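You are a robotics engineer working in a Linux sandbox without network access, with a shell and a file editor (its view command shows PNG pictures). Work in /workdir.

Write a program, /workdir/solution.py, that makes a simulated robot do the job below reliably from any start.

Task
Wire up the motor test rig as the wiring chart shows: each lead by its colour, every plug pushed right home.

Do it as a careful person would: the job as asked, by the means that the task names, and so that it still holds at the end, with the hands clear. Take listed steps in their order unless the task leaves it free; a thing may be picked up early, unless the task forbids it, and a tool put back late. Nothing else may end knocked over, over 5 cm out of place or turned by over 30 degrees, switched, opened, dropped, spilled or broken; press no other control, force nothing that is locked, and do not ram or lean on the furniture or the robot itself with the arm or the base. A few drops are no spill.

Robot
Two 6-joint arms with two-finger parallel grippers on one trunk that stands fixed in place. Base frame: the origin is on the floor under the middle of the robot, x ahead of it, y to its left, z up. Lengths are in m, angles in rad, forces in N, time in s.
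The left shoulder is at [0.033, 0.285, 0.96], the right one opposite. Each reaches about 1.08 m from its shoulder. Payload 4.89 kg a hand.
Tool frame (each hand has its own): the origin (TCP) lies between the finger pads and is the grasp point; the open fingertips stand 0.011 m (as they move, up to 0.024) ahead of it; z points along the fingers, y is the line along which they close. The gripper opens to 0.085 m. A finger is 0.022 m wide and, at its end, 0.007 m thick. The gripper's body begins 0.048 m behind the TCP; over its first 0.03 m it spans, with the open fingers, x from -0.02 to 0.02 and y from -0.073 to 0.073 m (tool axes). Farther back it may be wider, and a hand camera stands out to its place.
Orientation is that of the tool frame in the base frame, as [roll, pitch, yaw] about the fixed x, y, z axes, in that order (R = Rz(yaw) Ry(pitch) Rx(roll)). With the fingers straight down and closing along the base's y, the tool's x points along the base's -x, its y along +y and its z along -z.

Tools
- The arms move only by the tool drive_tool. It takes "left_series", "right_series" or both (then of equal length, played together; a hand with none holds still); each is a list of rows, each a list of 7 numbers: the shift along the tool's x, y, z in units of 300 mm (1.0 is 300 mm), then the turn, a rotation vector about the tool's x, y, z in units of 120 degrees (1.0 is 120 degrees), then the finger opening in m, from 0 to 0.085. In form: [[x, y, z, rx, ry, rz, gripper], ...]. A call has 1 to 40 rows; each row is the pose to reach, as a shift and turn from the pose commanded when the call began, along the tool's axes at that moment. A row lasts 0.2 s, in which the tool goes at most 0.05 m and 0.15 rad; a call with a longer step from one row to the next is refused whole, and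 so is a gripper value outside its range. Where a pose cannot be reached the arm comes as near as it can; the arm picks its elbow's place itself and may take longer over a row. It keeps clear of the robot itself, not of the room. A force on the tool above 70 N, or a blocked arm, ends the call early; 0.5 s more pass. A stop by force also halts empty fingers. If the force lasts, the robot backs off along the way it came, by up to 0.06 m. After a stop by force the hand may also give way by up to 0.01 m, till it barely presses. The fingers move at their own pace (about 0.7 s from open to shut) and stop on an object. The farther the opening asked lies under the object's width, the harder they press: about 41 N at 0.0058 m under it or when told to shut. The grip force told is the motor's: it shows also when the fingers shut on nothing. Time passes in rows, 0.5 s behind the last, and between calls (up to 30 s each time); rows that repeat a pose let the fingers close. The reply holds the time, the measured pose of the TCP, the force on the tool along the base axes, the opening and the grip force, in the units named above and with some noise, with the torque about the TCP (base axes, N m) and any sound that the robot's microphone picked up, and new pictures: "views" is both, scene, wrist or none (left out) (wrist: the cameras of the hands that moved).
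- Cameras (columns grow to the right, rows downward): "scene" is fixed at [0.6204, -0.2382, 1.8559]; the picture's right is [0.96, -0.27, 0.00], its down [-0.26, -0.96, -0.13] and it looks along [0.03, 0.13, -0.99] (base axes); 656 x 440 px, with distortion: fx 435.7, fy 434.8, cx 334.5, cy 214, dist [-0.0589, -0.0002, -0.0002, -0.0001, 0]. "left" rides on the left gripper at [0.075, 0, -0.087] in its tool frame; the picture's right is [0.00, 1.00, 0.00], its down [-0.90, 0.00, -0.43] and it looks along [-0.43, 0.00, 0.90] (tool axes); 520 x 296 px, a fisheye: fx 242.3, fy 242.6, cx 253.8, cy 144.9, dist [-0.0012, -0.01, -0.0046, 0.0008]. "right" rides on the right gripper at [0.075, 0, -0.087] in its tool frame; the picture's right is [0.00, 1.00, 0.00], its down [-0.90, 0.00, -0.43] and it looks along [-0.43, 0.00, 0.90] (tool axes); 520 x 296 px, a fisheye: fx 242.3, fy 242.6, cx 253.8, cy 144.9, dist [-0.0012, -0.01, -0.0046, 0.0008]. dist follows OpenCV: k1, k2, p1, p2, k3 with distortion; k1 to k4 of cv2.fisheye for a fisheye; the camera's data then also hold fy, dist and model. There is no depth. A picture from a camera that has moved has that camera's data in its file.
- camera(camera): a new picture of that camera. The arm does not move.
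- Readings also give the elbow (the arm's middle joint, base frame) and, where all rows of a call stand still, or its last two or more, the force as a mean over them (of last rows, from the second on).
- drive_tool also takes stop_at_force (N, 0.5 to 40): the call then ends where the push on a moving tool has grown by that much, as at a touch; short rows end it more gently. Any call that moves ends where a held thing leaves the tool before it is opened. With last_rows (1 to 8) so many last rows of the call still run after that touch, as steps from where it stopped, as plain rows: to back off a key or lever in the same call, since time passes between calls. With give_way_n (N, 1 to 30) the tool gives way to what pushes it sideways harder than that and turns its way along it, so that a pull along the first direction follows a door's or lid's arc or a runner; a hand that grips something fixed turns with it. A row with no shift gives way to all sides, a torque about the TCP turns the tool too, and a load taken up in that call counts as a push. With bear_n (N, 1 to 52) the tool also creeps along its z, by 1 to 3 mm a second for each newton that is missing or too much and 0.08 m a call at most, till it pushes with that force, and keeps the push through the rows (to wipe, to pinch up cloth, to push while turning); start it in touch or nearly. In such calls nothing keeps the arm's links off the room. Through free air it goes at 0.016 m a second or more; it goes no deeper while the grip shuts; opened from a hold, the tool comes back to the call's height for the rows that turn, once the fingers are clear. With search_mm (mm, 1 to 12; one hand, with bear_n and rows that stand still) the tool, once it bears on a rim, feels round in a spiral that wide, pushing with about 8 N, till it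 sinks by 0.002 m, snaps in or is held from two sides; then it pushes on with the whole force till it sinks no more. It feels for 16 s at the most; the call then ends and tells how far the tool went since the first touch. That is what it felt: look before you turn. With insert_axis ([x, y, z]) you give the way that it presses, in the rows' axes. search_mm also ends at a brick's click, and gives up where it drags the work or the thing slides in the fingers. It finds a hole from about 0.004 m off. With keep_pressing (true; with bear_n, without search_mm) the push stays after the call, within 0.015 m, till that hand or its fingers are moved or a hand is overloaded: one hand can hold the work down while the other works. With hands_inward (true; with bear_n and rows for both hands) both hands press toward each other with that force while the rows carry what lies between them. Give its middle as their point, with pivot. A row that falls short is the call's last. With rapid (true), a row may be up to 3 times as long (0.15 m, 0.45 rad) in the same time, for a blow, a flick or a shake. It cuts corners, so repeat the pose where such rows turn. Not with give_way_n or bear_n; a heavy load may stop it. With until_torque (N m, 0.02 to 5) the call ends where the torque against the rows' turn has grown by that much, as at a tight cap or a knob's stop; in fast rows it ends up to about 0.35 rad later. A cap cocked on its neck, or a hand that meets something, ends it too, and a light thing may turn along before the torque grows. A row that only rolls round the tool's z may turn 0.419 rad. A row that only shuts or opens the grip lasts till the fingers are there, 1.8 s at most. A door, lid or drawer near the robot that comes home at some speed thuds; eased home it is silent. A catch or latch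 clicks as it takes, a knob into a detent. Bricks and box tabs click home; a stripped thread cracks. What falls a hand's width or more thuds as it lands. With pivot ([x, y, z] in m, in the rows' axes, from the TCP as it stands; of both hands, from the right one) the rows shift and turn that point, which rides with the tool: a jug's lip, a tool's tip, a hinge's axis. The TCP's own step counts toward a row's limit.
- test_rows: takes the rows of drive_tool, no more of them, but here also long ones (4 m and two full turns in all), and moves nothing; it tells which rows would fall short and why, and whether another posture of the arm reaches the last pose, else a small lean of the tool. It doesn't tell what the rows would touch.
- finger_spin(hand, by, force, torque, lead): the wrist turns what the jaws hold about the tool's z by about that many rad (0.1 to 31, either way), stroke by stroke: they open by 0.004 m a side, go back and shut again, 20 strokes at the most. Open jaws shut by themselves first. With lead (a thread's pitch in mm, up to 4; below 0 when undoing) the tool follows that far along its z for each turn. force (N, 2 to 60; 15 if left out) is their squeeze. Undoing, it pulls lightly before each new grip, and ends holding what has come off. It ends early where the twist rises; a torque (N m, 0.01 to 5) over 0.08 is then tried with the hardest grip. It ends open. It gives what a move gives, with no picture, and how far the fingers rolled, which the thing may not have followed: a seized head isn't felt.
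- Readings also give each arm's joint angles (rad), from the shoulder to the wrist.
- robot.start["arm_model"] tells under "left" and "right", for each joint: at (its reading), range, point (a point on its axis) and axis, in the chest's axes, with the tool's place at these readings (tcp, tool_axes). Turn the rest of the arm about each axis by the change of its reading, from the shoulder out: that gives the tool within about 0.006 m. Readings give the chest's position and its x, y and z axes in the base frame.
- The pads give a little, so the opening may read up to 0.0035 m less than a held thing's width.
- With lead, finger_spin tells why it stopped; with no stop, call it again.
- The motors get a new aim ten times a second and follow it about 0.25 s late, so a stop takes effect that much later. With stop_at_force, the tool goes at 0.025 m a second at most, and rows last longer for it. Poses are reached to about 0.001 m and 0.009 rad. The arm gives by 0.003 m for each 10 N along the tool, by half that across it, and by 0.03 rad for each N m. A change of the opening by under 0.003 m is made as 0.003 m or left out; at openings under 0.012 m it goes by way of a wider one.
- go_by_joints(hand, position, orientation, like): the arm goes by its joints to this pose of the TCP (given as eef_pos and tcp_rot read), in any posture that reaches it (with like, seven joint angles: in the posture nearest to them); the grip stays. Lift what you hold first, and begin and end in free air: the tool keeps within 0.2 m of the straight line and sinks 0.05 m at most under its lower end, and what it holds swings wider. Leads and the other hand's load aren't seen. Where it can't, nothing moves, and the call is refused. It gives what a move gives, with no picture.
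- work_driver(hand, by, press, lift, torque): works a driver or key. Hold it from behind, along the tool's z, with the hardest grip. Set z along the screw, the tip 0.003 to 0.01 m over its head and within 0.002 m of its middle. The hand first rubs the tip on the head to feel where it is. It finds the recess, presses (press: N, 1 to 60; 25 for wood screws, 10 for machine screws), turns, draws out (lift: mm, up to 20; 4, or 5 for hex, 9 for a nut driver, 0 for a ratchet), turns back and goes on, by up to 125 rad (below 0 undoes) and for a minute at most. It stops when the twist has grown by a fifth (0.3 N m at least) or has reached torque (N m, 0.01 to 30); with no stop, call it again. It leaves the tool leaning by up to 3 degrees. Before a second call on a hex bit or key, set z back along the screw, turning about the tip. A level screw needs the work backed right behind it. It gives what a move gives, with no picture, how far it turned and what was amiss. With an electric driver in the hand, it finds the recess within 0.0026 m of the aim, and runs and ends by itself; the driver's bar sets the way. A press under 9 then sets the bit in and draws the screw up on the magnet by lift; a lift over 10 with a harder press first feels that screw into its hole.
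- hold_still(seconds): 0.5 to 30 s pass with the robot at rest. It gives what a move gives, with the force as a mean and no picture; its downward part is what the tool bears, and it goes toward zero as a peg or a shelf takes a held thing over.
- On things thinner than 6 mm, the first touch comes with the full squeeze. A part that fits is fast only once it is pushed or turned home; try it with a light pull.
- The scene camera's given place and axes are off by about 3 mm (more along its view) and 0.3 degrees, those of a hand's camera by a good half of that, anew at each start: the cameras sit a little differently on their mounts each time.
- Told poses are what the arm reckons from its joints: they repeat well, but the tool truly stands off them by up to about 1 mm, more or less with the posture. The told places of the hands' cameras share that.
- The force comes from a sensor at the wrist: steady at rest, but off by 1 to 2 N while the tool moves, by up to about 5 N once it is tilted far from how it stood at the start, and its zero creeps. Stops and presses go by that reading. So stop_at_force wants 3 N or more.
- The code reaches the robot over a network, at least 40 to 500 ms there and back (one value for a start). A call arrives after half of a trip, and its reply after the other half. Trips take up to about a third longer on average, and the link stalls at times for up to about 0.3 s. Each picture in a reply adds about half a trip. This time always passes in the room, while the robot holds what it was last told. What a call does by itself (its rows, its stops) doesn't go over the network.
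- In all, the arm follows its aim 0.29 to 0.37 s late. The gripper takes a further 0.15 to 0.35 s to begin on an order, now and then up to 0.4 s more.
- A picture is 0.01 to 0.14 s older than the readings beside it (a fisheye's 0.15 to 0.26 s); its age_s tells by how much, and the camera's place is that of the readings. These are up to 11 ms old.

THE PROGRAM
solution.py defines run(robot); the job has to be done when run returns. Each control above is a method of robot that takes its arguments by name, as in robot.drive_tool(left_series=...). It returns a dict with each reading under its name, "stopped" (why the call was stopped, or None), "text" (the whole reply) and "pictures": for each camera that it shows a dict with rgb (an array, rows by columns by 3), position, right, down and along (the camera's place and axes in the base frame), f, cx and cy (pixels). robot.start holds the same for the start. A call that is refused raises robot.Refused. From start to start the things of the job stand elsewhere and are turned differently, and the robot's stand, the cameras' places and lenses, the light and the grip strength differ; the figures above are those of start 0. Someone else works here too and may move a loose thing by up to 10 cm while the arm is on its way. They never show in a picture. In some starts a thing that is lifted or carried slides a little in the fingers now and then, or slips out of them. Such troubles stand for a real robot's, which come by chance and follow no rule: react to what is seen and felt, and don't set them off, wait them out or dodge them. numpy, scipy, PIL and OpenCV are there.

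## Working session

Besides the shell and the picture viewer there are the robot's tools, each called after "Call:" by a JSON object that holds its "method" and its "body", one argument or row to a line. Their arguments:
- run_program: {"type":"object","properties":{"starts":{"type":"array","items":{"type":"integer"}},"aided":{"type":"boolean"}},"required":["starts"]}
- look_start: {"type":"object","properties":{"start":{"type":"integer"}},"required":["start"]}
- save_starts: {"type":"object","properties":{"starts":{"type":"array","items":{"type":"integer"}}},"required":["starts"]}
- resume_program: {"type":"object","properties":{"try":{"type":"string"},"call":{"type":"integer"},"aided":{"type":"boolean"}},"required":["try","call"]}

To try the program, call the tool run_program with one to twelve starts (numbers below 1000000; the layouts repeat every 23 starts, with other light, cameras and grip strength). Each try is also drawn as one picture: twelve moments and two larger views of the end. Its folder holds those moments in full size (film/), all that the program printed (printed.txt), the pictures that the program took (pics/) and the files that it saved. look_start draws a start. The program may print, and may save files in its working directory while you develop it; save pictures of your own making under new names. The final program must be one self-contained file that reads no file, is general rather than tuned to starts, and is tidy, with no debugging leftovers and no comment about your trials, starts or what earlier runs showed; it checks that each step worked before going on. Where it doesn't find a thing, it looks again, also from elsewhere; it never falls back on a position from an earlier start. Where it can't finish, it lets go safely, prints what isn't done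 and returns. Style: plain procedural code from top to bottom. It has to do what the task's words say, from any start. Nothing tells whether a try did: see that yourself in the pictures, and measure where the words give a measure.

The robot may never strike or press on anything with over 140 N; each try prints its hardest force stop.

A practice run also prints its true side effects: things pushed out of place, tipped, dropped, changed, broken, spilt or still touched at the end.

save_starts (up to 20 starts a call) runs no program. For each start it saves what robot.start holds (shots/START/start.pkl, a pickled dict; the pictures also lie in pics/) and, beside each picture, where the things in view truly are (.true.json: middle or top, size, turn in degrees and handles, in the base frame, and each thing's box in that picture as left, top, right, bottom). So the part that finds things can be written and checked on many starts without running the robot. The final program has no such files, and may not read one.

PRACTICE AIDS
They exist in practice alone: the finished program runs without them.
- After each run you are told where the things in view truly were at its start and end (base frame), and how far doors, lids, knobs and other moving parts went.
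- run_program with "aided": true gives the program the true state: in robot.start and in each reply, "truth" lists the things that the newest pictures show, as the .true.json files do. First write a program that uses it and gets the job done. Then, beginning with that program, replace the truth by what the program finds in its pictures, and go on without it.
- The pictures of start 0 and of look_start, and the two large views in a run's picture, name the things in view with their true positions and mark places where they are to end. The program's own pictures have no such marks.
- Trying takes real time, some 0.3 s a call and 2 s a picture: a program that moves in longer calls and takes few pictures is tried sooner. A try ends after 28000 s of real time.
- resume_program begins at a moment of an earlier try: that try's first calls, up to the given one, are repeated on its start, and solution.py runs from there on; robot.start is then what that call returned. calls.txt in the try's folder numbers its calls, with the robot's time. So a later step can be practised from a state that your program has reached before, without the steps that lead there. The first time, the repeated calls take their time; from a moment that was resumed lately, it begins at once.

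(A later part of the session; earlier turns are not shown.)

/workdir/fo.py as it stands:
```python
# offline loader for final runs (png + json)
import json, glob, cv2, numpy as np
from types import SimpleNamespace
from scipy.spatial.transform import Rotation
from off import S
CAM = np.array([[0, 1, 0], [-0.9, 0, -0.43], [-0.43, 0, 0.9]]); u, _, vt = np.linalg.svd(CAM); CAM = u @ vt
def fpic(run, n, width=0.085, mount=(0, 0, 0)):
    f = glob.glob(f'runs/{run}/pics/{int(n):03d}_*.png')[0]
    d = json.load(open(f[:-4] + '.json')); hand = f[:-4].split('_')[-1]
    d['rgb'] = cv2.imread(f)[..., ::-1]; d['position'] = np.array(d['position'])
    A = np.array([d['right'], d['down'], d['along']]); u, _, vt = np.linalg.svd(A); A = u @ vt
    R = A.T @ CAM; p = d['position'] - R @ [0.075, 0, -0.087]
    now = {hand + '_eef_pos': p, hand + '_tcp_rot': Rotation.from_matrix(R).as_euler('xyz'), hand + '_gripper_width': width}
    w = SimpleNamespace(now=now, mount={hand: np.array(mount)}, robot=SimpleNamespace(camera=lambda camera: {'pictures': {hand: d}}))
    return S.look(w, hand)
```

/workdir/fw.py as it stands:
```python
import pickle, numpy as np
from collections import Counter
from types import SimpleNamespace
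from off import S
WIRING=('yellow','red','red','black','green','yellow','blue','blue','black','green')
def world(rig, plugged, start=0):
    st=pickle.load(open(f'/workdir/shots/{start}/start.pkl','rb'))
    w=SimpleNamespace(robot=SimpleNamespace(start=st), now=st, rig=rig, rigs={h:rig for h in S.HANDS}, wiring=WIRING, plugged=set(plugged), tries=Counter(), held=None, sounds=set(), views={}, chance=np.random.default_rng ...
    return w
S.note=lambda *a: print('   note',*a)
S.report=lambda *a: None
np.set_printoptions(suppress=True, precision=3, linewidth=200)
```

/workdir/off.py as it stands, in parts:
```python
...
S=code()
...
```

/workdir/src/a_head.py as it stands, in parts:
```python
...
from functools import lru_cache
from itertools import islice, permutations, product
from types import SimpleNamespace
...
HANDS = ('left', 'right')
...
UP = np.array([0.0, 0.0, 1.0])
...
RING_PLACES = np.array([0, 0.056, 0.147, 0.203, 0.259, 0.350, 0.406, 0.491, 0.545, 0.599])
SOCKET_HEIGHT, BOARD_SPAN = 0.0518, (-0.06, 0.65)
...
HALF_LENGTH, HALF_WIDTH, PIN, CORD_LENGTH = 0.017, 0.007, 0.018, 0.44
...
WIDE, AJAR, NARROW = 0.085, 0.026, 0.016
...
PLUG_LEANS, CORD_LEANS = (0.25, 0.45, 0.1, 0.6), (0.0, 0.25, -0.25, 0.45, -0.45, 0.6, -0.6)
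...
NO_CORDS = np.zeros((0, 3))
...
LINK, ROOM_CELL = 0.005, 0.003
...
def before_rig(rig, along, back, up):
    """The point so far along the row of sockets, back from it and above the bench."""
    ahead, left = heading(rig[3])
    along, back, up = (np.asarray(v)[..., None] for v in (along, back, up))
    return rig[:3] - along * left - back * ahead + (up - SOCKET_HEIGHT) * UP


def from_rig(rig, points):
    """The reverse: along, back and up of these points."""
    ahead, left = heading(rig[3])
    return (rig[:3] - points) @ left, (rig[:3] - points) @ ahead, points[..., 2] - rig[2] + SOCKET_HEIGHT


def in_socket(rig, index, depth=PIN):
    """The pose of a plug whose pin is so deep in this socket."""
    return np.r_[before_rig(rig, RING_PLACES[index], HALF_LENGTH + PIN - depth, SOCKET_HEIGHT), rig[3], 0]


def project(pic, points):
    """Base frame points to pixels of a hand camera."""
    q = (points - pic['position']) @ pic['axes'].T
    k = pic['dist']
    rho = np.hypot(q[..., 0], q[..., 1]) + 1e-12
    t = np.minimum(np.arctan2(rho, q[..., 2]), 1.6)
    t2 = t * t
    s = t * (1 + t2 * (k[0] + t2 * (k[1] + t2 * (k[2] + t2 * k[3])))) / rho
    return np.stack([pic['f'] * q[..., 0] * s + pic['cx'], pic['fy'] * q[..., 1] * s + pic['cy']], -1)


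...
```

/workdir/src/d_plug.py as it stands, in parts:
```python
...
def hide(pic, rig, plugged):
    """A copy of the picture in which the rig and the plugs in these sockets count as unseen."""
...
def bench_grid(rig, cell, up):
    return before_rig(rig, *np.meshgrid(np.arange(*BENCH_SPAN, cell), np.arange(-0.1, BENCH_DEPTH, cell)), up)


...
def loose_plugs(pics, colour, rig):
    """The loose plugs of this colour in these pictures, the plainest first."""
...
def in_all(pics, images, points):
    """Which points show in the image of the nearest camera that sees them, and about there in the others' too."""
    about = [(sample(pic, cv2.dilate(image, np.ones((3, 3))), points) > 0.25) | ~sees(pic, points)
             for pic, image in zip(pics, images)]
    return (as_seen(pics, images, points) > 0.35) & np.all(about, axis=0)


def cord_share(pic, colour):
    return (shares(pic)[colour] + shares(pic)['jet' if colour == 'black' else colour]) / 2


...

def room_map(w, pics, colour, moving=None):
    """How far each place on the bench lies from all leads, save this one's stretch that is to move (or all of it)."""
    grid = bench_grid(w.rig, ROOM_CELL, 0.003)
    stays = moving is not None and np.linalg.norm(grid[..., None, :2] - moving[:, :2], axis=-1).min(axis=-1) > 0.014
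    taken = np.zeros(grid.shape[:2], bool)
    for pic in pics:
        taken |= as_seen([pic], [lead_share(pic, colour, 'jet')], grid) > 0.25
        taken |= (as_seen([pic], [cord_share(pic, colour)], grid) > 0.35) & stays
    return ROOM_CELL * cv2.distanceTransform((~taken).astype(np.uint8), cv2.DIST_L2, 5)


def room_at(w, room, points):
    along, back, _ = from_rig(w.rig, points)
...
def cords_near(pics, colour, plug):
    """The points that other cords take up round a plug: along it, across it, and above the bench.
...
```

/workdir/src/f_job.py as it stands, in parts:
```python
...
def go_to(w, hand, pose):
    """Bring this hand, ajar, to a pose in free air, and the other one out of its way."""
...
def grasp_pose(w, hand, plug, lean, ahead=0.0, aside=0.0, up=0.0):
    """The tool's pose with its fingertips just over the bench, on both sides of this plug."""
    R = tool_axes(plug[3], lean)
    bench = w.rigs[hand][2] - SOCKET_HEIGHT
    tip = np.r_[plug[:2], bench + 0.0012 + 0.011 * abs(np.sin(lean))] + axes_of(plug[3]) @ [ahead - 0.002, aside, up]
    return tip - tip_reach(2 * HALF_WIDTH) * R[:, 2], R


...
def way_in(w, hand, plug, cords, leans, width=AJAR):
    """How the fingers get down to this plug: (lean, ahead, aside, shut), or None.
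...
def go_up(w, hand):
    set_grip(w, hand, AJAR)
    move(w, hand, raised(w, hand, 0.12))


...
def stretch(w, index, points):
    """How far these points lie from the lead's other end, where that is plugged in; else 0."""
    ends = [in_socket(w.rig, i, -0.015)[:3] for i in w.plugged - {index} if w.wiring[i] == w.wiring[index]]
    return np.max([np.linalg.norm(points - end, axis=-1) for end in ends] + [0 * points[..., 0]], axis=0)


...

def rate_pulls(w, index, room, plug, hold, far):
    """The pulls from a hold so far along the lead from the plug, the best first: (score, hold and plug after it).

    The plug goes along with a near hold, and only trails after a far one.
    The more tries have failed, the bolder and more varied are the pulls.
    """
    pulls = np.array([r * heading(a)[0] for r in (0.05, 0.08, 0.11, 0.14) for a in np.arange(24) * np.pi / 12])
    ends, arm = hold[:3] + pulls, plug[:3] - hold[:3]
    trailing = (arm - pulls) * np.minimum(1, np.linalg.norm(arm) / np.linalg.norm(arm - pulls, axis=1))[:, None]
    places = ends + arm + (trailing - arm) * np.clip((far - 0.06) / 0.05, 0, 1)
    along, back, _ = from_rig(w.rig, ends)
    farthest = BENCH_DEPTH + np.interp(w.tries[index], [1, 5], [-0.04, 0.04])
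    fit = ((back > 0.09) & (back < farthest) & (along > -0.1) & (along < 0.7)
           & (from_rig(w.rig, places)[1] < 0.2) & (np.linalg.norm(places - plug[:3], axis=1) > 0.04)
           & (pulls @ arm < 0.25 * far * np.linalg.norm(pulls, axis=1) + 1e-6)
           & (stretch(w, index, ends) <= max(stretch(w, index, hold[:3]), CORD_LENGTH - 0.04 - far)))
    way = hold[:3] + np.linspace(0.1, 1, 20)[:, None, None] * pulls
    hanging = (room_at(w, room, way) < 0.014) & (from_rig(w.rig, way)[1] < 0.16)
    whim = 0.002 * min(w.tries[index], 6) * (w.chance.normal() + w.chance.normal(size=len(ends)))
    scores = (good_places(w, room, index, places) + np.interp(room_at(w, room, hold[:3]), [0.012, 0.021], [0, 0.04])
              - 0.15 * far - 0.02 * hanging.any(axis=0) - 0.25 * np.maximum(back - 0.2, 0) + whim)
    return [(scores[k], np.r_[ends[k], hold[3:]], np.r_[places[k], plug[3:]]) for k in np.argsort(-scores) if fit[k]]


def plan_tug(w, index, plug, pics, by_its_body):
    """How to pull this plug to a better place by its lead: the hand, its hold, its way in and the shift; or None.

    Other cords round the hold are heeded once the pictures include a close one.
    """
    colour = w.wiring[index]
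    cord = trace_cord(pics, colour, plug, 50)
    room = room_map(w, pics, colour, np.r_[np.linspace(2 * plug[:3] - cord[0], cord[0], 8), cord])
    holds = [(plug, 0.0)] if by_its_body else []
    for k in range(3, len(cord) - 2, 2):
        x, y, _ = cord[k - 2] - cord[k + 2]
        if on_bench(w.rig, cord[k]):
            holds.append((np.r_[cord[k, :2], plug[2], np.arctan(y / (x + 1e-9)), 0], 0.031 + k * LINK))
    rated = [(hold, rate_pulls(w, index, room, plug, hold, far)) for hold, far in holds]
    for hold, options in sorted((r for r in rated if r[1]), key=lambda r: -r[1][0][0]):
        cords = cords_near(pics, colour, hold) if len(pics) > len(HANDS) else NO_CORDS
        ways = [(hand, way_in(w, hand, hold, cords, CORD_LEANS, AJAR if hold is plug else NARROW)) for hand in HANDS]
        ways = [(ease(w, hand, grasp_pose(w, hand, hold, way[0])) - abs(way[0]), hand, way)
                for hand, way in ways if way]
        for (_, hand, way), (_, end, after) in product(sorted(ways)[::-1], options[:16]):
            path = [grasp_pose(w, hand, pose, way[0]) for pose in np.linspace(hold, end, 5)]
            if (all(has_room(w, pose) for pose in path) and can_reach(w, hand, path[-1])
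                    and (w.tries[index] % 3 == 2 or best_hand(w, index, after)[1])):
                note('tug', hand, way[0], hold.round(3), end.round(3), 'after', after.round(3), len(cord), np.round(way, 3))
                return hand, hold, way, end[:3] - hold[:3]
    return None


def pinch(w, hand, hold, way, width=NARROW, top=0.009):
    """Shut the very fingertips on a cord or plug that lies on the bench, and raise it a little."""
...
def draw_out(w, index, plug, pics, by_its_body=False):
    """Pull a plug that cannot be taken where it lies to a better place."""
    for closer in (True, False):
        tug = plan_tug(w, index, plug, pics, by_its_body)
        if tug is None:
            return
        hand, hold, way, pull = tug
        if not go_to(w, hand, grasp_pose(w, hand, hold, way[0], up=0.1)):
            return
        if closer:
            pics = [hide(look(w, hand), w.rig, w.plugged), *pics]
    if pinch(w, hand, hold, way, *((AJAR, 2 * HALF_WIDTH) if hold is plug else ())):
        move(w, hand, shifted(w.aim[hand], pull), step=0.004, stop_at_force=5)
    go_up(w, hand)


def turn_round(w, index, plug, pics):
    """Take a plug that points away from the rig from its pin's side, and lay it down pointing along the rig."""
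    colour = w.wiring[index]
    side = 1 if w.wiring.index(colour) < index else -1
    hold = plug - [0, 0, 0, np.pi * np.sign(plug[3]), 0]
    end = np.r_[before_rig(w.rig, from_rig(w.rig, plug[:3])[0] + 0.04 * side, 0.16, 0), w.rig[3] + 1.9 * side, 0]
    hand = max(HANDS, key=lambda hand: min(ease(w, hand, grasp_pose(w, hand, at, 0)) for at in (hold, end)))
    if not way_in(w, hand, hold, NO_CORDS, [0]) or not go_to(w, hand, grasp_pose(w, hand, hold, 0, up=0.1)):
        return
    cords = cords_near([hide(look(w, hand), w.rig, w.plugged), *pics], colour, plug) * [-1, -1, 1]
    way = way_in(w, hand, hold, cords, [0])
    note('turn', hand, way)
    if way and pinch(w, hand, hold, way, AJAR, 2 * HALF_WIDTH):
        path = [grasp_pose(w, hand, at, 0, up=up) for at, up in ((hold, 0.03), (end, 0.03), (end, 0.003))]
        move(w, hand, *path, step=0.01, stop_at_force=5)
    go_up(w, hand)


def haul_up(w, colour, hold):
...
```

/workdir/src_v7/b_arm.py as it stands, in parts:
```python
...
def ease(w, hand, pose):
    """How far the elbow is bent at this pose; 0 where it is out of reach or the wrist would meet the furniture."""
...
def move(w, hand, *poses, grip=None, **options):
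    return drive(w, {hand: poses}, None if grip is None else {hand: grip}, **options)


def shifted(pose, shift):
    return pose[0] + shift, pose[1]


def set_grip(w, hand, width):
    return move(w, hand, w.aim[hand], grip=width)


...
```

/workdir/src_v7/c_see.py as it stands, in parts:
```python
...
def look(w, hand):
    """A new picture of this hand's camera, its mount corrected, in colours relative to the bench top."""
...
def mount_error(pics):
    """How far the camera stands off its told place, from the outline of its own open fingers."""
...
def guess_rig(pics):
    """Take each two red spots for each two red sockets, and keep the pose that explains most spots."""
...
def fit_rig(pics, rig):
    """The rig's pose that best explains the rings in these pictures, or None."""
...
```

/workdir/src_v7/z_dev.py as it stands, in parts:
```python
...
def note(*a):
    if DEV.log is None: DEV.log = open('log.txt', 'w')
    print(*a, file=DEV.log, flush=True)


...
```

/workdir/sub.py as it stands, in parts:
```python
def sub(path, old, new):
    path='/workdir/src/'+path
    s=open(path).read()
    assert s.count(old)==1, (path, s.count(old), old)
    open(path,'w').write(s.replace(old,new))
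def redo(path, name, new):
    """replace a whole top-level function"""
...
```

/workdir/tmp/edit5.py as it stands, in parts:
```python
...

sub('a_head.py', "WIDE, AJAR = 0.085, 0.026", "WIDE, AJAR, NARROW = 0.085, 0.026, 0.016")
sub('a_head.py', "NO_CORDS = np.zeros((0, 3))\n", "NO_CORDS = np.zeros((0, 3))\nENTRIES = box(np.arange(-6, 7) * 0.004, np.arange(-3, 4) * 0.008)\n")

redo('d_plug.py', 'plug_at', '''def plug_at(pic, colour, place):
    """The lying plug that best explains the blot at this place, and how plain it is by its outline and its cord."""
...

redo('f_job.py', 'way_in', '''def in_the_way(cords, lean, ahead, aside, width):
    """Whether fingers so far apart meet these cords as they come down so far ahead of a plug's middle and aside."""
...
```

View /workdir/tmp/pv.png

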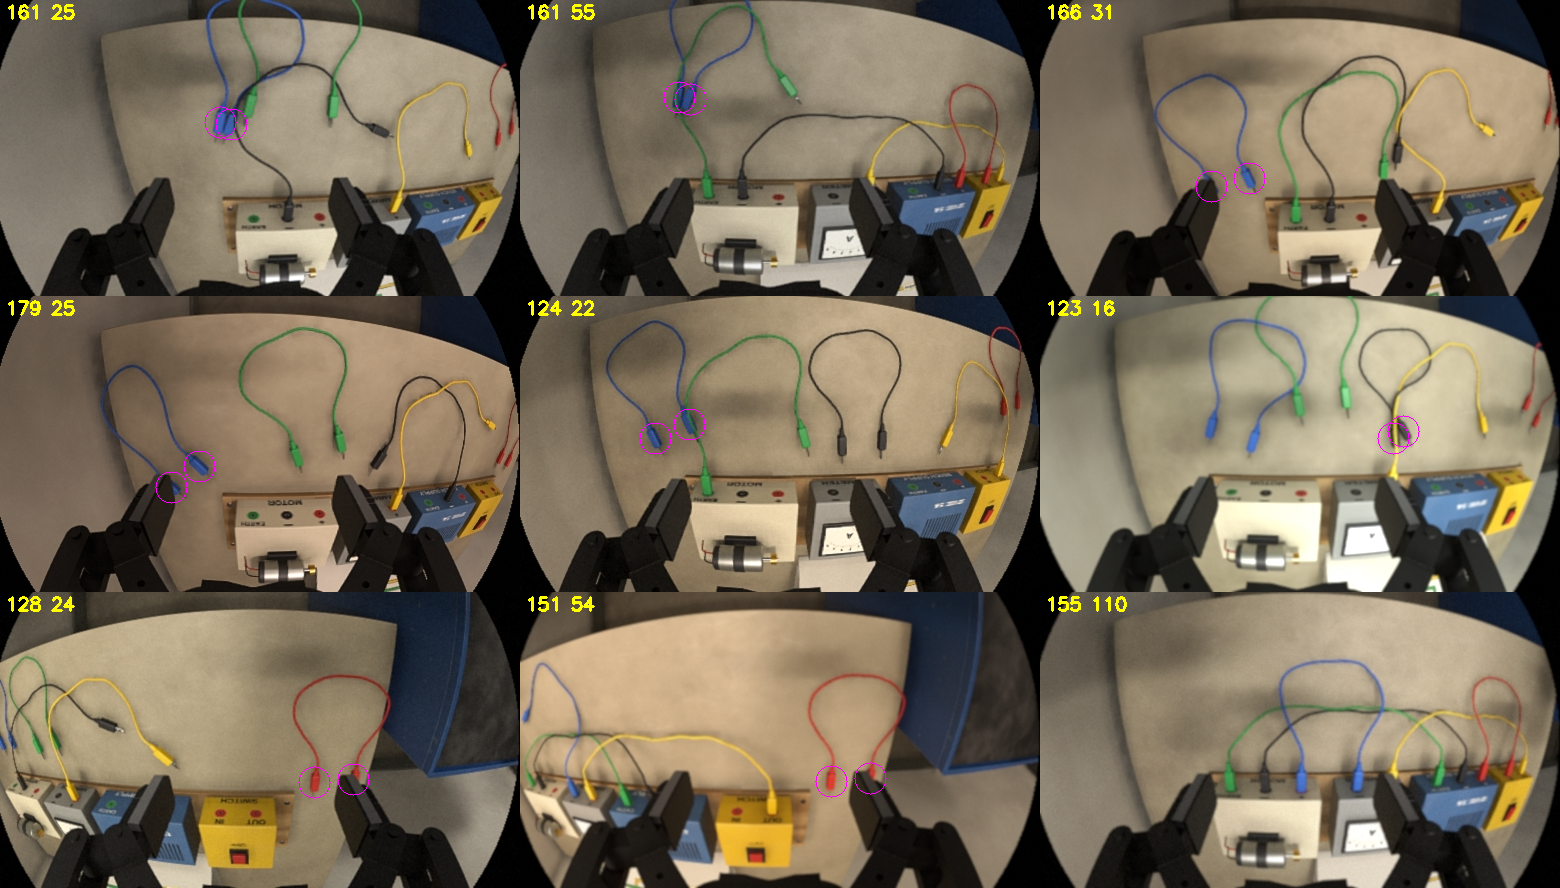

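```bash
cd /workdir && cat mkexp.sh && python3 - <<'EOF'
from sub import *
sub('d_plug.py','''def room_map(w, pics, colour, moving=None):''','''def distances(taken):
    return ROOM_CELL * cv2.distanceTransform((~taken).astype(np.uint8), cv2.DIST_L2, 5)


def finished_leads(w, pics):
    """Of each lead with both plugs in the rig: its cord's ends, and how far each place on the bench lies from it."""
    leads = []
    for i, j in combinations(w.plugged, 2):
        if w.wiring[i] == w.wiring[j]:
            images = [cord_share(pic, w.wiring[i]) for pic in pics]
            taken = [in_all(pics, images, bench_grid(w.rig, ROOM_CELL, up)) for up in np.arange(0.003, 0.06, 0.008)]
            leads.append((cord_end(w, i), cord_end(w, j), distances(np.any(taken, axis=0))))
    return leads


def room_map(w, pics, colour, moving=None):''')
sub('d_plug.py','''    return ROOM_CELL * cv2.distanceTransform((~taken).astype(np.uint8), cv2.DIST_L2, 5)


def room_at''','''    return distances(taken)


def room_at''')
sub('d_plug.py','''cord_end(w, i), cord_end(w, j)''','''tail_at(w.rig, i), tail_at(w.rig, j)''')
sub('a_head.py','import islice, permutations','import combinations, islice, permutations')
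sub('a_head.py','''def project(pic, points):''','''def tail_at(rig, index):
    """Where the cord leaves the plug in this socket."""
    return before_rig(rig, RING_PLACES[index], 0.05, SOCKET_HEIGHT)


def project(pic, points):''')
sub('f_job.py','''[in_socket(w.rig, i, -0.015)[:3] for i in w.plugged - {index}''','''[tail_at(w.rig, i) for i in w.plugged - {index}''')
sub('f_job.py','''def rate_pulls(w, index, room, plug, hold, far):''','''def rate_pulls(w, index, room, leads, plug, hold, far):''')
sub('f_job.py','''    The plug goes along with a near hold, and only trails after a far one.
''','''    The plug goes along with a near hold, and only trails after a far one. No finished lead may be drawn taut.
''')
sub('f_job.py','''    hanging = (room_at''','''    for one, other, apart in leads if w.tries[index] < 12 else []:
        taut = np.linalg.norm(ends - one, axis=1) + np.linalg.norm(ends - other, axis=1) > CORD_LENGTH - 0.06
        fit &= ~taut | (room_at(w, apart, way).min(axis=0) > 0.016)
    hanging = (room_at''')
sub('f_job.py','''    rated = [(hold, rate_pulls(w, index, room, plug, hold, far))''','''    leads = finished_leads(w, pics)
    rated = [(hold, rate_pulls(w, index, room, leads, plug, hold, far))''')
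sub('f_job.py','''        move(w, hand, shifted(w.aim[hand], pull), step=0.004, stop_at_force=5)
    go_up(w, hand)
''','''        move(w, hand, shifted(w.aim[hand], pull), step=0.004, stop_at_force=5)
        set_grip(w, hand, AJAR)
        # Cords that the fingers have swept along would rise with them: draw back from these.
        move(w, hand, shifted(w.aim[hand], 0.014 * UP), shifted(w.aim[hand], 0.05 * UP - 0.5 * pull), step=0.01)
    go_up(w, hand)
''')
redo('f_job.py','turn_round','''def turn_round(w, index, plug, pics):
    """Take a plug that points away from the rig from its pin's side, and lay it down pointing along the rig."""
    colour = w.wiring[index]
    side = 1 if w.wiring.index(colour) < index else -1
    hold = plug - [0, 0, 0, np.pi * np.sign(plug[3]), 0]
    end = np.r_[before_rig(w.rig, from_rig(w.rig, plug[:3])[0] + 0.04 * side, 0.16, 0), w.rig[3] + 1.9 * side, 0]
    hand = max(HANDS, key=lambda hand: min(ease(w, hand, grasp_pose(w, hand, at, 0)) for at in (hold, end)))
    way = way_in(w, hand, hold, NO_CORDS, CORD_LEANS)
    if not way or not go_to(w, hand, grasp_pose(w, hand, hold, way[0], up=0.1)):
        return
    cords = cords_near([hide(look(w, hand), w.rig, w.plugged), *pics], colour, plug) * [-1, -1, 1]
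    way = way_in(w, hand, hold, cords, CORD_LEANS)
    note('turn', hand, way)
    if way and pinch(w, hand, hold, way, AJAR, 2 * HALF_WIDTH):
        path = [grasp_pose(w, hand, at, way[0], up=up) for at, up in ((hold, 0.07), (end, 0.07), (end, 0.003))]
        move(w, hand, *path, step=0.01, stop_at_force=5)
    go_up(w, hand)
''')
EOF
cat > t49.py <<'EOF'
from fo import *
from fw import *
import cv2
run='020_start1009'
rig=np.array([0.861,0.2477,0.7935,0])
ims=[]
for ns,close,idx in (((353,354),None,3),((371,372),377,3),((545,546),554,3)):
    w=world(rig,set(range(10))-{idx},20)
    pics=[S.hide(fpic(run,n),rig,w.plugged) for n in ns]
    found=S.loose_plugs(pics,'black',rig); print(ns,found)
    if not found: continue
    plug=found[0]
    for P in (pics,[S.hide(fpic(run,close,0.026),rig,w.plugged),*pics]) if close else (pics,):
        for t in (0,1,2,4):
            w.tries[idx]=t
            tug=S.plan_tug(w,idx,plug,P,False)
            print(t,None if tug is None else (np.round(S.from_rig(rig,tug[1][:3])[:2],3),tug[3]))
        im=pics[1]['rgb'][...,::-1].copy(); im=cv2.resize(im,None,fx=1.5,fy=1.5)
        grid=S.bench_grid(rig,S.ROOM_CELL,0.003)
        for a,b,d in S.finished_leads(w,P):
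            for uv in S.project(pics[1],grid[d<0.001]): cv2.circle(im,tuple((uv*1.5).astype(int).tolist()),1,(255,0,255),-1)
        if tug: cv2.arrowedLine(im,*[tuple((S.project(pics[1],p)*1.5).astype(int).tolist()) for p in (tug[1][:3],tug[1][:3]+tug[3])],(0,0,255),2)
        ims.append(im)
while len(ims)%2: ims.append(ims[0]*0)
cv2.imwrite('tmp/pv.png',np.vstack([np.hstack(ims[i:i+2]) for i in range(0,len(ims),2)]))
EOF
python3 t49.py | grep -v note
```

```text
#!/bin/bash
# mkexp.sh RUN PLUGGED ROUNDS
cd /workdir
( cat src/[a-z]_*.py tmp/exp.py; echo "PLUGGED=$2"; echo "NROUNDS=$3"; echo "array=np.array"; grep "^rig" runs/$1/log.txt | sed 's/^rig /PRESET = /; s/} {/}, {/' ) > solution.py; python3 -m py_compile solution.py
(353, 354) [array([ 0.837, -0.159,  0.749, -0.543,  0.   ])]
0 (array([0.419, 0.162]), array([-0.055, -0.095,  0.   ]))
1 (array([0.439, 0.162]), array([-0.028, -0.106,  0.   ]))
2 (array([0.419, 0.162]), array([-0.055, -0.095,  0.   ]))
4 (array([0.419, 0.162]), array([-0.055, -0.095,  0.   ]))
(371, 372) [array([ 0.786, -0.114,  0.749,  1.103,  0.   ])]
0 (array([0.432, 0.16 ]), array([-0.057, -0.057,  0.   ]))
1 (array([0.451, 0.183]), array([ 0.021, -0.077,  0.   ]))
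2 (array([0.563, 0.191]), array([ 0.04 , -0.069,  0.   ]))
4 (array([0.438, 0.169]), array([-0.028, -0.106,  0.   ]))
0 (array([0.432, 0.158]), array([-0.057, -0.057,  0.   ]))
1 (array([0.432, 0.158]), array([-0.035, -0.035,  0.   ]))
2 (array([0.432, 0.158]), array([-0.04 , -0.069,  0.   ]))
4 (array([0.444, 0.174]), array([-0.04 , -0.069,  0.   ]))
(545, 546) [array([ 0.782, -0.112,  0.749,  0.728,  0.   ])]
0 (array([0.467, 0.217]), array([ 0.  , -0.08,  0.  ]))
1 (array([0.467, 0.217]), array([ 0.  , -0.08,  0.  ]))
2 (array([0.477, 0.218]), array([ 0.021, -0.077,  0.   ]))
4 (array([0.477, 0.218]), array([ 0.021, -0.077,  0.   ]))
0 (array([0.486, 0.217]), array([ 0.  , -0.08,  0.  ]))
1 (array([0.506, 0.217]), array([ 0.021, -0.077,  0.   ]))
2 (array([0.466, 0.215]), array([ 0.  , -0.08,  0.  ]))
4 (array([0.486, 0.217]), array([ 0.  , -0.08,  0.  ]))
```

View /workdir/tmp/pv.png

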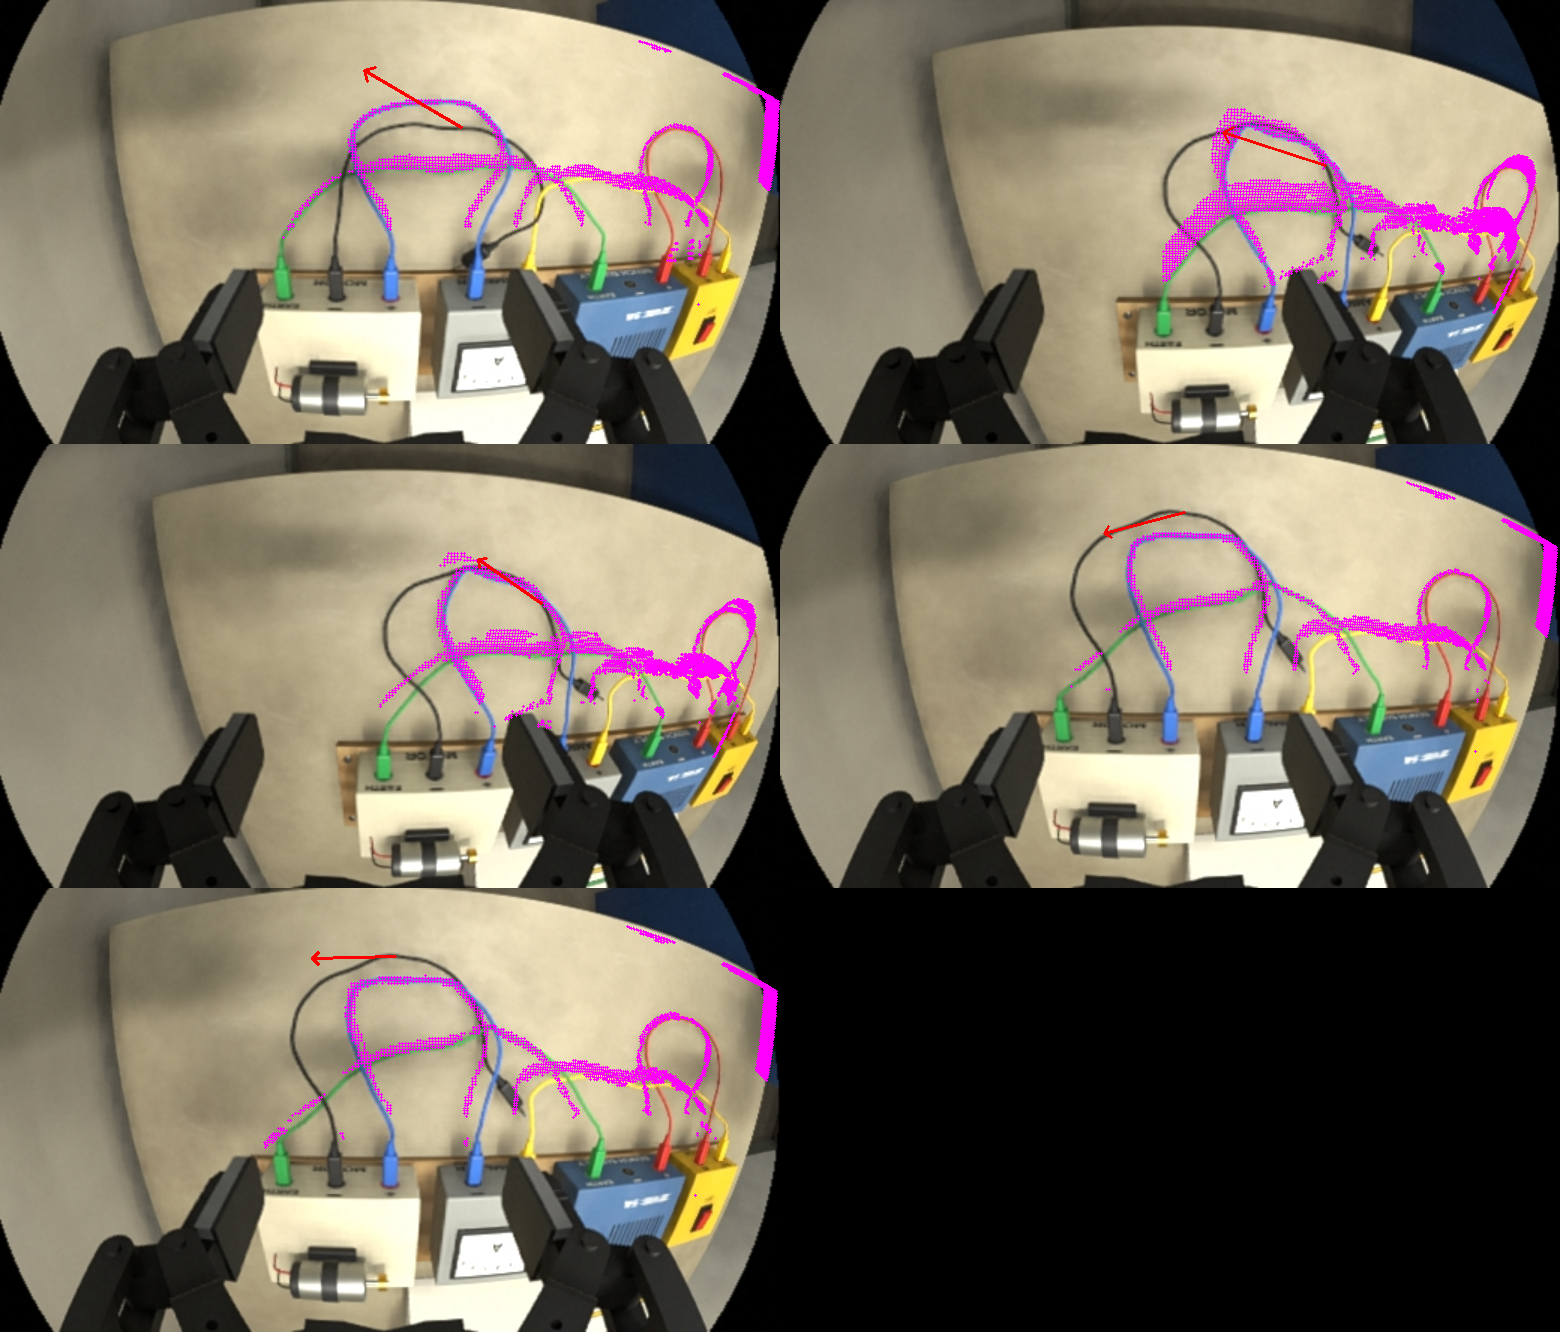

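```bash
cd /workdir && python3 - <<'EOF'
from sub import *
redo('d_plug.py','finished_leads','''def finished_leads(w, pics):
    """For each lead with both plugs in, maps of the bench: how far its cord is, and how much it takes to get there."""
    leads = []
    for i, j in combinations(w.plugged, 2):
        if w.wiring[i] == w.wiring[j]:
            grids = [bench_grid(w.rig, ROOM_CELL, up) for up in np.arange(0.003, 0.06, 0.008)]
            images = [cord_share(pic, w.wiring[i]) for pic in pics]
            seen = np.any([in_all(pics, images, grid) for grid in grids], axis=0)
            length = sum(np.linalg.norm(grids[0] - tail_at(w.rig, k), axis=2) for k in (i, j))
            leads.append((distances(seen & (length < CORD_LENGTH)), length))
    return leads
''')
sub('f_job.py','''    for one, other, apart in leads if w.tries[index] < 12 else []:
        taut = np.linalg.norm(ends - one, axis=1) + np.linalg.norm(ends - other, axis=1) > CORD_LENGTH - 0.06
        fit &= ~taut | (room_at(w, apart, way).min(axis=0) > 0.016)
''','''    for apart, length in leads if w.tries[index] < 12 else []:
        fit &= (room_at(w, apart, way).min(axis=0) > 0.016) | (room_at(w, length, ends) < CORD_LENGTH - 0.07)
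''')
EOF
cat tmp/exp.py; cat > fpre.py <<'EOF'
# fpre.py RUN : rig line of a final run, as the dev log would have it
import sys, glob
from fo import *
run=sys.argv[1]
names=sorted(f.split('/')[-1][:-4] for f in glob.glob(f'runs/{run}/pics/*.png'))
names=[n for n in names if not n.startswith('000')]
cams=[int(l.split()[0]) for l in open(f'runs/{run}/calls.txt') if 'camera' in l]
if len(sys.argv)>2:
    m={int(n[:3]):c for n,c in zip(names,cams)}; print({n:m[int(n)] for n in sys.argv[2:]}); sys.exit()
P=[fpic(run,int(n[:3])) for n in names[:6]]
rig=S.guess_rig(P[:2]); rigs={}; mount={}
for k,h in enumerate(S.HANDS):
    ps=P[k::2]; e=S.mount_error(ps); mount[h]=e
    for p in ps: p['position']=p['position']+p['tool'][1]@e
    r=S.fit_rig(ps[:1],rig); rigs[h]=S.fit_rig(ps[1:],rig if r is None else r)
np.set_printoptions(linewidth=300,suppress=True)
open(f'runs/{run}/log.txt','w').write(f'rig {rigs} {mount}\n'); print(rigs,mount)
EOF
python3 fpre.py 020_start1009; python3 fpre.py 020_start1009 142 161 181 354 372 377 546 554 624
```

```text
def locate_rig(w):
    array = np.array
    w.rigs, w.mount = PRESET
    w.rig = np.mean(list(w.rigs.values()), axis=0)
    return True


def read_chart(w):
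    w.wiring = tuple('yellow red red black green yellow blue blue black green'.split())
    return True


def wire_up(w, _wire_up=wire_up):
    w.plugged = set(PLUGGED)
    global check_plugs, ROUNDS
    check_plugs = lambda w: None
    ROUNDS = NROUNDS
    _wire_up(w)
{'left': array([0.8611569 , 0.2466653 , 0.79175829, 0.00010809]), 'right': array([ 0.86155107,  0.24797027,  0.79309015, -0.00026017])} {'left': array([-0.0007009 ,  0.0003916 , -0.00146408]), 'right': array([-0.00038577, -0.00023463,  0.00079014])}
{'142': 113, '161': 130, '181': 148, '354': 310, '372': 326, '377': 331, '546': 493, '554': 500, '624': 568}
```

```bash
cd /workdir && ./mkexp.sh 020_start1009 "[0,1,2,3,5,6,7,8,9]" 8 && echo ok
```

```text
ok
```

Call:
{"method": "resume_program", "body": {
  "try": "020_start1009",
  "call": 568,
  "aided": true
}}

```text
start 1009: the program ran to its end; ended at 1178 s after 50 calls; force stops 1, the hardest at 79 N; side effects: none; picture: runs/021_start1009/film.png
truly, at the start (base frame, m): red lead middle [0.646, 0.238, 0.743]; red plug middle [0.769, 0.286, 0.747], turned -85.0 degrees; red plug middle [0.776, 0.214, 0.747], turned -85.0 degrees; yellow lead middle [0.618, 0.018, 0.743]; yellow plug middle [0.724, 0.103, 0.747], turned -69.0 degrees; yellow plug middle [0.744, 0.032, 0.747], turned -64.0 degrees; black lead middle [0.687, -0.106, 0.744]; black plug middle [0.818, -0.071, 0.747], turned -84.0 degrees; black plug middle [0.811, -0.143, 0.747], turned -93.0 degrees; green lead middle [0.643, -0.255, 0.743]; green plug middle [0.773, -0.22, 0.747], turned -93.0 degrees; green plug middle [0.769, -0.291, 0.747], turned -97.0 degrees; blue lead middle [0.638, -0.338, 0.744]; blue plug middle [0.765, -0.374, 0.747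], turned -122.0 degrees; blue plug middle [0.728, -0.436, 0.747], turned -121.0 degrees
truly, at the end (base frame, m): red lead middle [0.731, 0.146, 0.762]; red plug middle [0.854, 0.192, 0.792], turned -90.0 degrees; red plug middle [0.854, 0.101, 0.792], turned -90.0 degrees; yellow lead middle [0.769, 0.057, 0.779]; yellow plug middle [0.854, 0.248, 0.792], turned -90.0 degrees; yellow plug middle [0.854, -0.102, 0.792], turned -90.0 degrees; black lead middle [0.753, -0.126, 0.804]; black plug middle [0.854, 0.045, 0.792], turned -90.0 degrees; black plug middle [0.854, -0.297, 0.792], turned -90.0 degrees; green lead middle [0.779, -0.241, 0.752]; green plug middle [0.777, -0.313, 0.747], turned 134.0 degrees; green plug middle [0.853, -0.351, 0.792], turned -90.0 degrees; blue lead middle [0.75, -0.161, 0.796]; blue plug middle [0.853, -0.158, 0.792], turned -90.0 degrees; blue plug middle [0.853, -0.243, 0.792], turned -90.0 degrees
truly, parts that move: radio tuning knob turns from 0 (shut) to 270 (open) degrees: 0 at the start, 0 to 0 on the way, 0 at the end
Not done: socket 5 from the left lacks its green plug.
```

```bash
cd /workdir && cut -c1-170 runs/021_start1009/log.txt | head -80
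```

```text
rig {'left': array([0.8611569 , 0.2466653 , 0.79175829, 0.00010809]), 'right': array([ 0.86155107,  0.24797027,  0.79309015, -0.00026017])} {'left': array([-0.0007009 ,  
      c1 t1097.5 l [0.731 0.148 1.01 ] e[ 0.1  0.4 -0.3] r[-1.  1. -1.] F[ 0.  0. -1.] w0.0848 r [ 0.731 -0.253  1.011] e[-0.2  0.1 -0. ] r[-3.  1.  4.] F[-0. -1. -0.] w0
ROUND 0 missing set() tries {}
socket 4 green [ 0.776 -0.302  0.748 -2.416  0.   ]
      c4 t1101.3 r [ 0.767 -0.309  0.869] e[0.2 1.2 0.6] r[ 2. -5. -2.] F[ 1. -1.  0.] w0.0265 l [0.531 0.367 1.07 ] e[-0.4 -0.5 -0.1] r[2. 0. 5.] F[-0.  1. -1.] w0.0853 
      c5 t1102.8 r [ 0.767 -0.31   0.868] e[-0.3 -0.1 -0.5] r[-2.  3. -2.] F[ 1. -2.  1.] w0.0265 
turn right (0.45, np.float64(0.0), np.float64(0.0), True)
      c7 t1105.0 r [ 0.767 -0.31   0.802] e[ 0.1 -0.3 -0.7] r[-2.  3. -2.] F[ 1. -1.  1.] w0.0000 
      c8 t1107.7 r [ 0.767 -0.311  0.782] e[ 0.3 -0.8 -0.4] r[-3.  1. -3.] F[ 2. -1.  3.] w0.0000 
      c9 t1109.7 r [ 0.767 -0.31   0.782] e[-0.3  0.2 -0.3] r[-3.  1. -3.] F[ 1. -1.  1.] w0.0260 
      c10 t1111.3 r [ 0.767 -0.31   0.78 ] e[ 0.3 -0.3 10.8] r[-3. -1. -2.] F[ 1. -1.  3.] w0.0260 stopped in row 4 (right hand): the force on the tool changed by as much
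short 0.0108
      c11 t1112.7 r [ 0.767 -0.31   0.78 ] e[-0.1  0.1  0.1] r[0. 3. 1.] F[ 1. -1.  3.] w0.0260 
      c12 t1114.7 r [ 0.767 -0.31   0.861] e[-0.4 -0.3 -0. ] r[8. 6. 1.] F[ 1. -1.  0.] w0.0260 
      c13 t1117.5 l [0.662 0.247 0.98 ] e[ 0.2 -0.1 -0.6] r[2. 1. 6.] F[ 0.  1. -0.] w0.0848 r [ 0.661 -0.353  0.98 ] e[-0.  -0.7 -0.7] r[2. 3. 4.] F[-0. -2.  0.] w0.0853
ROUND 1 missing set() tries {4: 1}
socket 4 green [ 0.781 -0.305  0.748 -2.394  0.   ]
      c16 t1121.3 r [ 0.769 -0.315  0.868] e[-0.2 -0.4 -0.1] r[3. 4. 3.] F[ 1. -1.  1.] w0.0256 l [0.531 0.367 1.07 ] e[-0.5 -0.7 -0.4] r[-2.  2.  4.] F[ 0.  1. -0.] w0.0
turn right (0.6, np.float64(0.0), np.float64(0.0), True)
      c18 t1123.5 r [ 0.769 -0.315  0.802] e[-0.4  0.2 -0.5] r[3. 4. 3.] F[ 0. -2.  1.] w0.0000 
      c19 t1126.2 r [ 0.769 -0.315  0.782] e[-0.4 -0.3  0. ] r[3. 4. 3.] F[ 1. -2.  2.] w0.0000 
      c20 t1128.2 r [ 0.769 -0.315  0.782] e[-0.5 -0.3  0. ] r[3. 4. 3.] F[ 1. -1.  1.] w0.0260 
      c21 t1129.8 r [ 0.769 -0.316  0.778] e[-0.4 -0.6  9.4] r[3. 3. 2.] F[ 1. -2.  3.] w0.0265 stopped in row 5 (right hand): the force on the tool changed by as much as
short 0.0094
      c22 t1131.3 r [ 0.769 -0.316  0.778] e[0.  0.  0.1] r[-2.  1.  0.] F[ 1. -2.  3.] w0.0265 
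      c23 t1133.2 r [ 0.769 -0.315  0.86 ] e[-0.4  0.8 -0.9] r[-0.  3.  1.] F[ 1. -1.  0.] w0.0260 
      c24 t1137.6 l [0.782 0.089 0.98 ] e[ 1.   1.4 -0.1] r[ 1. -4.  6.] F[ 0.  0. -1.] w0.0853 r [ 0.781 -0.192  0.98 ] e[-0.4  0.6 -0.5] r[ 5. -2. -3.] F[ 0. -2. -1.] w
ROUND 2 missing set() tries {4: 2}
socket 4 green [ 0.781 -0.31   0.748 -2.338  0.   ]
take blocked []
      c27 t1140.8 r [ 0.781 -0.192  0.98 ] e[-0.5  0.6 -0.3] r[ 4. -1. -2.] F[-0. -1. -0.] w0.0256 
      c28 t1142.3 r [ 0.781 -0.192  0.98 ] e[-0.5  0.6 -0.3] r[ 4. -1. -2.] F[-0. -1. -0.] w0.0256 
      c29 t1146.1 l [0.732 0.148 1.011] e[1.1 0.6 0.3] r[ 1. -4.  6.] F[ 0.  1. -1.] w0.0853 r [ 0.731 -0.252  1.01 ] e[-0.   0.9 -0.1] r[ 4. -1. -2.] F[-0. -2. -0.] w0.0
ROUND 3 missing set() tries {4: 3}
socket 4 green [ 0.784 -0.309  0.748 -2.273  0.   ]
take blocked []
      c32 t1149.2 r [ 0.731 -0.252  1.01 ] e[-0.   1.  -0.2] r[ 4. -1. -2.] F[ 0. -2. -1.] w0.0265 
      c33 t1150.7 r [ 0.731 -0.252  1.01 ] e[ 0.1  1.  -0.2] r[ 4. -1. -2.] F[ 0. -2. -1.] w0.0265 
      c34 t1154.9 l [0.662 0.248 0.98 ] e[ 0.1  0.5 -0.1] r[-2. -1.  6.] F[ 0.  1. -0.] w0.0853 r [ 0.661 -0.352  0.98 ] e[-0.7  0.6 -0.5] r[ 4.  1. -1.] F[ 0. -2.  0.] w
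ROUND 4 missing set() tries {4: 4}
socket 4 green [ 0.784 -0.306  0.748 -2.372  0.   ]
      c37 t1158.2 l [0.782 0.088 0.98 ] e[ 0.8  0.7 -0.5] r[0. 1. 6.] F[ 0.  0. -0.] w0.0848 r [ 0.781 -0.192  0.98 ] e[-0.3  1.  -0.8] r[ 2.  1. -2.] F[ 0. -1.  0.] w0.0
ROUND 5 missing set() tries {4: 5}
socket 4 green [ 0.781 -0.31   0.748 -2.329  0.   ]
take blocked []
      c40 t1161.5 r [ 0.781 -0.192  0.98 ] e[-0.4  0.9 -0.6] r[ 2.  1. -2.] F[ 0. -2. -1.] w0.0260 
      c41 t1163.0 r [ 0.781 -0.192  0.98 ] e[-0.4  0.9 -0.6] r[ 2.  1. -2.] F[ 0. -2. -1.] w0.0260 
      c42 t1166.7 l [0.732 0.148 1.01 ] e[ 0.7  0.8 -0.1] r[0. 0. 6.] F[ 0.  0. -1.] w0.0853 r [ 0.731 -0.252  1.01 ] e[ 0.1  0.7 -0.1] r[ 2.  1. -2.] F[-0. -2.  0.] w0.0
ROUND 6 missing set() tries {4: 6}
socket 4 green [ 0.783 -0.308  0.748 -2.265  0.   ]
take blocked []
      c45 t1169.8 r [ 0.732 -0.252  1.01 ] e[ 0.2  0.7 -0.1] r[ 2.  1. -2.] F[ 0. -1.  0.] w0.0265 
      c46 t1171.3 r [ 0.732 -0.252  1.01 ] e[ 0.2  0.7 -0.1] r[ 2.  1. -2.] F[ 0. -1.  0.] w0.0265 
      c47 t1175.3 l [0.662 0.248 0.98 ] e[ 0.2  0.7 -0.1] r[-4.  1.  5.] F[ 1.  1. -0.] w0.0853 r [ 0.661 -0.352  0.98 ] e[-0.3  0.7 -0.3] r[ 2.  5. -1.] F[ 0. -1. -0.] w
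ROUND 7 missing set() tries {4: 7}
socket 4 green [ 0.784 -0.307  0.748 -2.366  0.   ]
      c50 t1177.8 l [0.662 0.248 1.021] e[0.5 0.4 0.5] r[-4.  1.  5.] F[ 0.  0. -0.] w0.0853 r [ 0.661 -0.352  1.02 ] e[-0.   0.7 -0.1] r[-1.  1. -2.] F[ 0. -2. -0.] w0.0
real time 2274
```

```bash
cd /workdir && ./mkexp.sh 020_start1009 "[0,1,2,4,5,6,7,8,9]" 10 && echo ok
```

```text
ok
```

Call:
{"method": "resume_program", "body": {
  "try": "020_start1009",
  "call": 310,
  "aided": true
}}

```text
start 1009: the program ran to its end; ended at 790 s after 87 calls; force stops 0; side effects: none; picture: runs/022_start1009/film.png
truly, at the start (base frame, m): red lead middle [0.646, 0.238, 0.743]; red plug middle [0.769, 0.286, 0.747], turned -85.0 degrees; red plug middle [0.776, 0.214, 0.747], turned -85.0 degrees; yellow lead middle [0.618, 0.018, 0.743]; yellow plug middle [0.724, 0.103, 0.747], turned -69.0 degrees; yellow plug middle [0.744, 0.032, 0.747], turned -64.0 degrees; black lead middle [0.687, -0.106, 0.744]; black plug middle [0.818, -0.071, 0.747], turned -84.0 degrees; black plug middle [0.811, -0.143, 0.747], turned -93.0 degrees; green lead middle [0.643, -0.255, 0.743]; green plug middle [0.773, -0.22, 0.747], turned -93.0 degrees; green plug middle [0.769, -0.291, 0.747], turned -97.0 degrees; blue lead middle [0.638, -0.338, 0.744]; blue plug middle [0.765, -0.374, 0.747], turned -122.0 degrees; blue plug middle [0.728, -0.436, 0.747], turned -121.0 degrees
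truly, at the end (base frame, m): red lead middle [0.732, 0.145, 0.762]; red plug middle [0.854, 0.192, 0.792], turned -90.0 degrees; red plug middle [0.854, 0.101, 0.792], turned -90.0 degrees; yellow lead middle [0.769, 0.057, 0.773]; yellow plug middle [0.854, 0.248, 0.792], turned -89.0 degrees; yellow plug middle [0.853, -0.102, 0.792], turned -90.0 degrees; black lead middle [0.759, -0.123, 0.771]; black plug middle [0.854, 0.045, 0.792], turned -90.0 degrees; black plug middle [0.854, -0.297, 0.792], turned -90.0 degrees; green lead middle [0.76, -0.182, 0.764]; green plug middle [0.854, -0.011, 0.792], turned -90.0 degrees; green plug middle [0.854, -0.351, 0.792], turned -90.0 degrees; blue lead middle [0.725, -0.199, 0.764]; blue plug middle [0.853, -0.158, 0.792], turned -90.0 degrees; blue plug middle [0.854, -0.243, 0.792], turned -90.0 degrees; wiring chart middle [1.144, -0.001, 0.873], turned -89.0 degrees
truly, parts that move: radio tuning knob turns from 0 (shut) to 270 (open) degrees: 0 at the start, 0 to 0 on the way, 0 at the end
All ten plugs are home.
```

```bash
cd /workdir && grep -v "^      c" runs/022_start1009/log.txt | cut -c1-190 | tail -n +2; ./mkexp.sh 020_start1009 "[0,2,5,8,9]" 16
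```

```text
ROUND 0 missing set() tries {}
socket 3 black [ 0.837 -0.16   0.748 -0.549  0.   ]
take blocked []
tug right 0.0 [ 0.699 -0.191  0.748  1.545  0.   ] [ 0.67  -0.297  0.748  1.545  0.   ] after [ 0.779 -0.207  0.748 -0.549  0.   ] 51 [0. 0. 0. 0.]
tug right 0.0 [ 0.7   -0.193  0.748 -1.566  0.   ] [ 0.7   -0.333  0.748 -1.566  0.   ] after [ 0.787 -0.223  0.748 -0.549  0.   ] 51 [0. 0. 0. 0.]
short 0.0
cord 0.0032
ROUND 1 missing set() tries {3: 1}
socket 3 black [ 0.837 -0.101  0.748 -1.289  0.   ]
take blocked []
ROUND 2 missing set() tries {3: 2}
socket 3 black [ 0.836 -0.108  0.748  0.199  0.   ]
take blocked []
tug right 0.0 [ 0.705 -0.149  0.748  0.98   0.   ] [ 0.656 -0.136  0.748  0.98   0.   ] after [ 0.792 -0.115  0.748  0.199  0.   ] 51 [0. 0. 0. 0.]
tug right 0.0 [ 0.706 -0.149  0.748  0.949  0.   ] [ 0.658 -0.162  0.748  0.949  0.   ] after [ 0.788 -0.122  0.748  0.199  0.   ] 51 [ 0.     0.    -0.008  1.   ]
short 0.0
cord 0.0032
ROUND 3 missing set() tries {3: 3}
socket 3 black [ 0.805 -0.152  0.748 -0.156  0.   ]
take blocked []
tug right 0.0 [ 0.702 -0.131  0.748  0.251  0.   ] [ 0.652 -0.131  0.748  0.251  0.   ] after [ 0.756 -0.146  0.748 -0.156  0.   ] 51 [0. 0. 0. 0.]
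tug right 0.0 [ 0.666 -0.149  0.748  0.75   0.   ] [ 0.666 -0.289  0.748  0.75   0.   ] after [ 0.765 -0.191  0.748 -0.156  0.   ] 51 [ 0.     0.    -0.016  1.   ]
short 0.0
cord 0.0032
ROUND 4 missing set() tries {3: 4}
socket 3 black [ 0.787 -0.171  0.748  0.65   0.   ]
  p014 high r black [ 0.787 -0.172  0.748  0.655  0.002] ov 0.87 err [-0.6 -0.9  0.7  0.6  0.1]
way [0.25, -0.016, 0.0, 0.0] 332
short 0.0
  p015 down r black [ 0.787 -0.17   0.748  0.653 -0.002] ov 0.59 err [ 0.3 -0.2  1.2  0.4 -0.1]
off [0. 0. 0.] 0
free 28 0.047
take held [0.25, 0.45, 0.6]
  p016 front r black [ 0.816  0.045  0.794  0.005 -0.004] ov 0.82 err [ 0.9  0.4  1.5  0.3 -0.2] held-err [-0.1 -0.1  1.6  0.1 -0.2]
push 0.007 10 True depth 6.6 [-2.7 -2.8 -0.4] set()
      TEXT ['heard: snap'] 'snap'
push 0.0306 34 True depth 20.8 [-29.3  -8.8   2.4] {'snap'}
  p017 gap -0.0029149621562962573 r black [ 0.844  0.045  0.793 -0.     0.   ] ov 0.00 err [-0.5 -0.   1.1 -0.   0. ]
real time 1556
```

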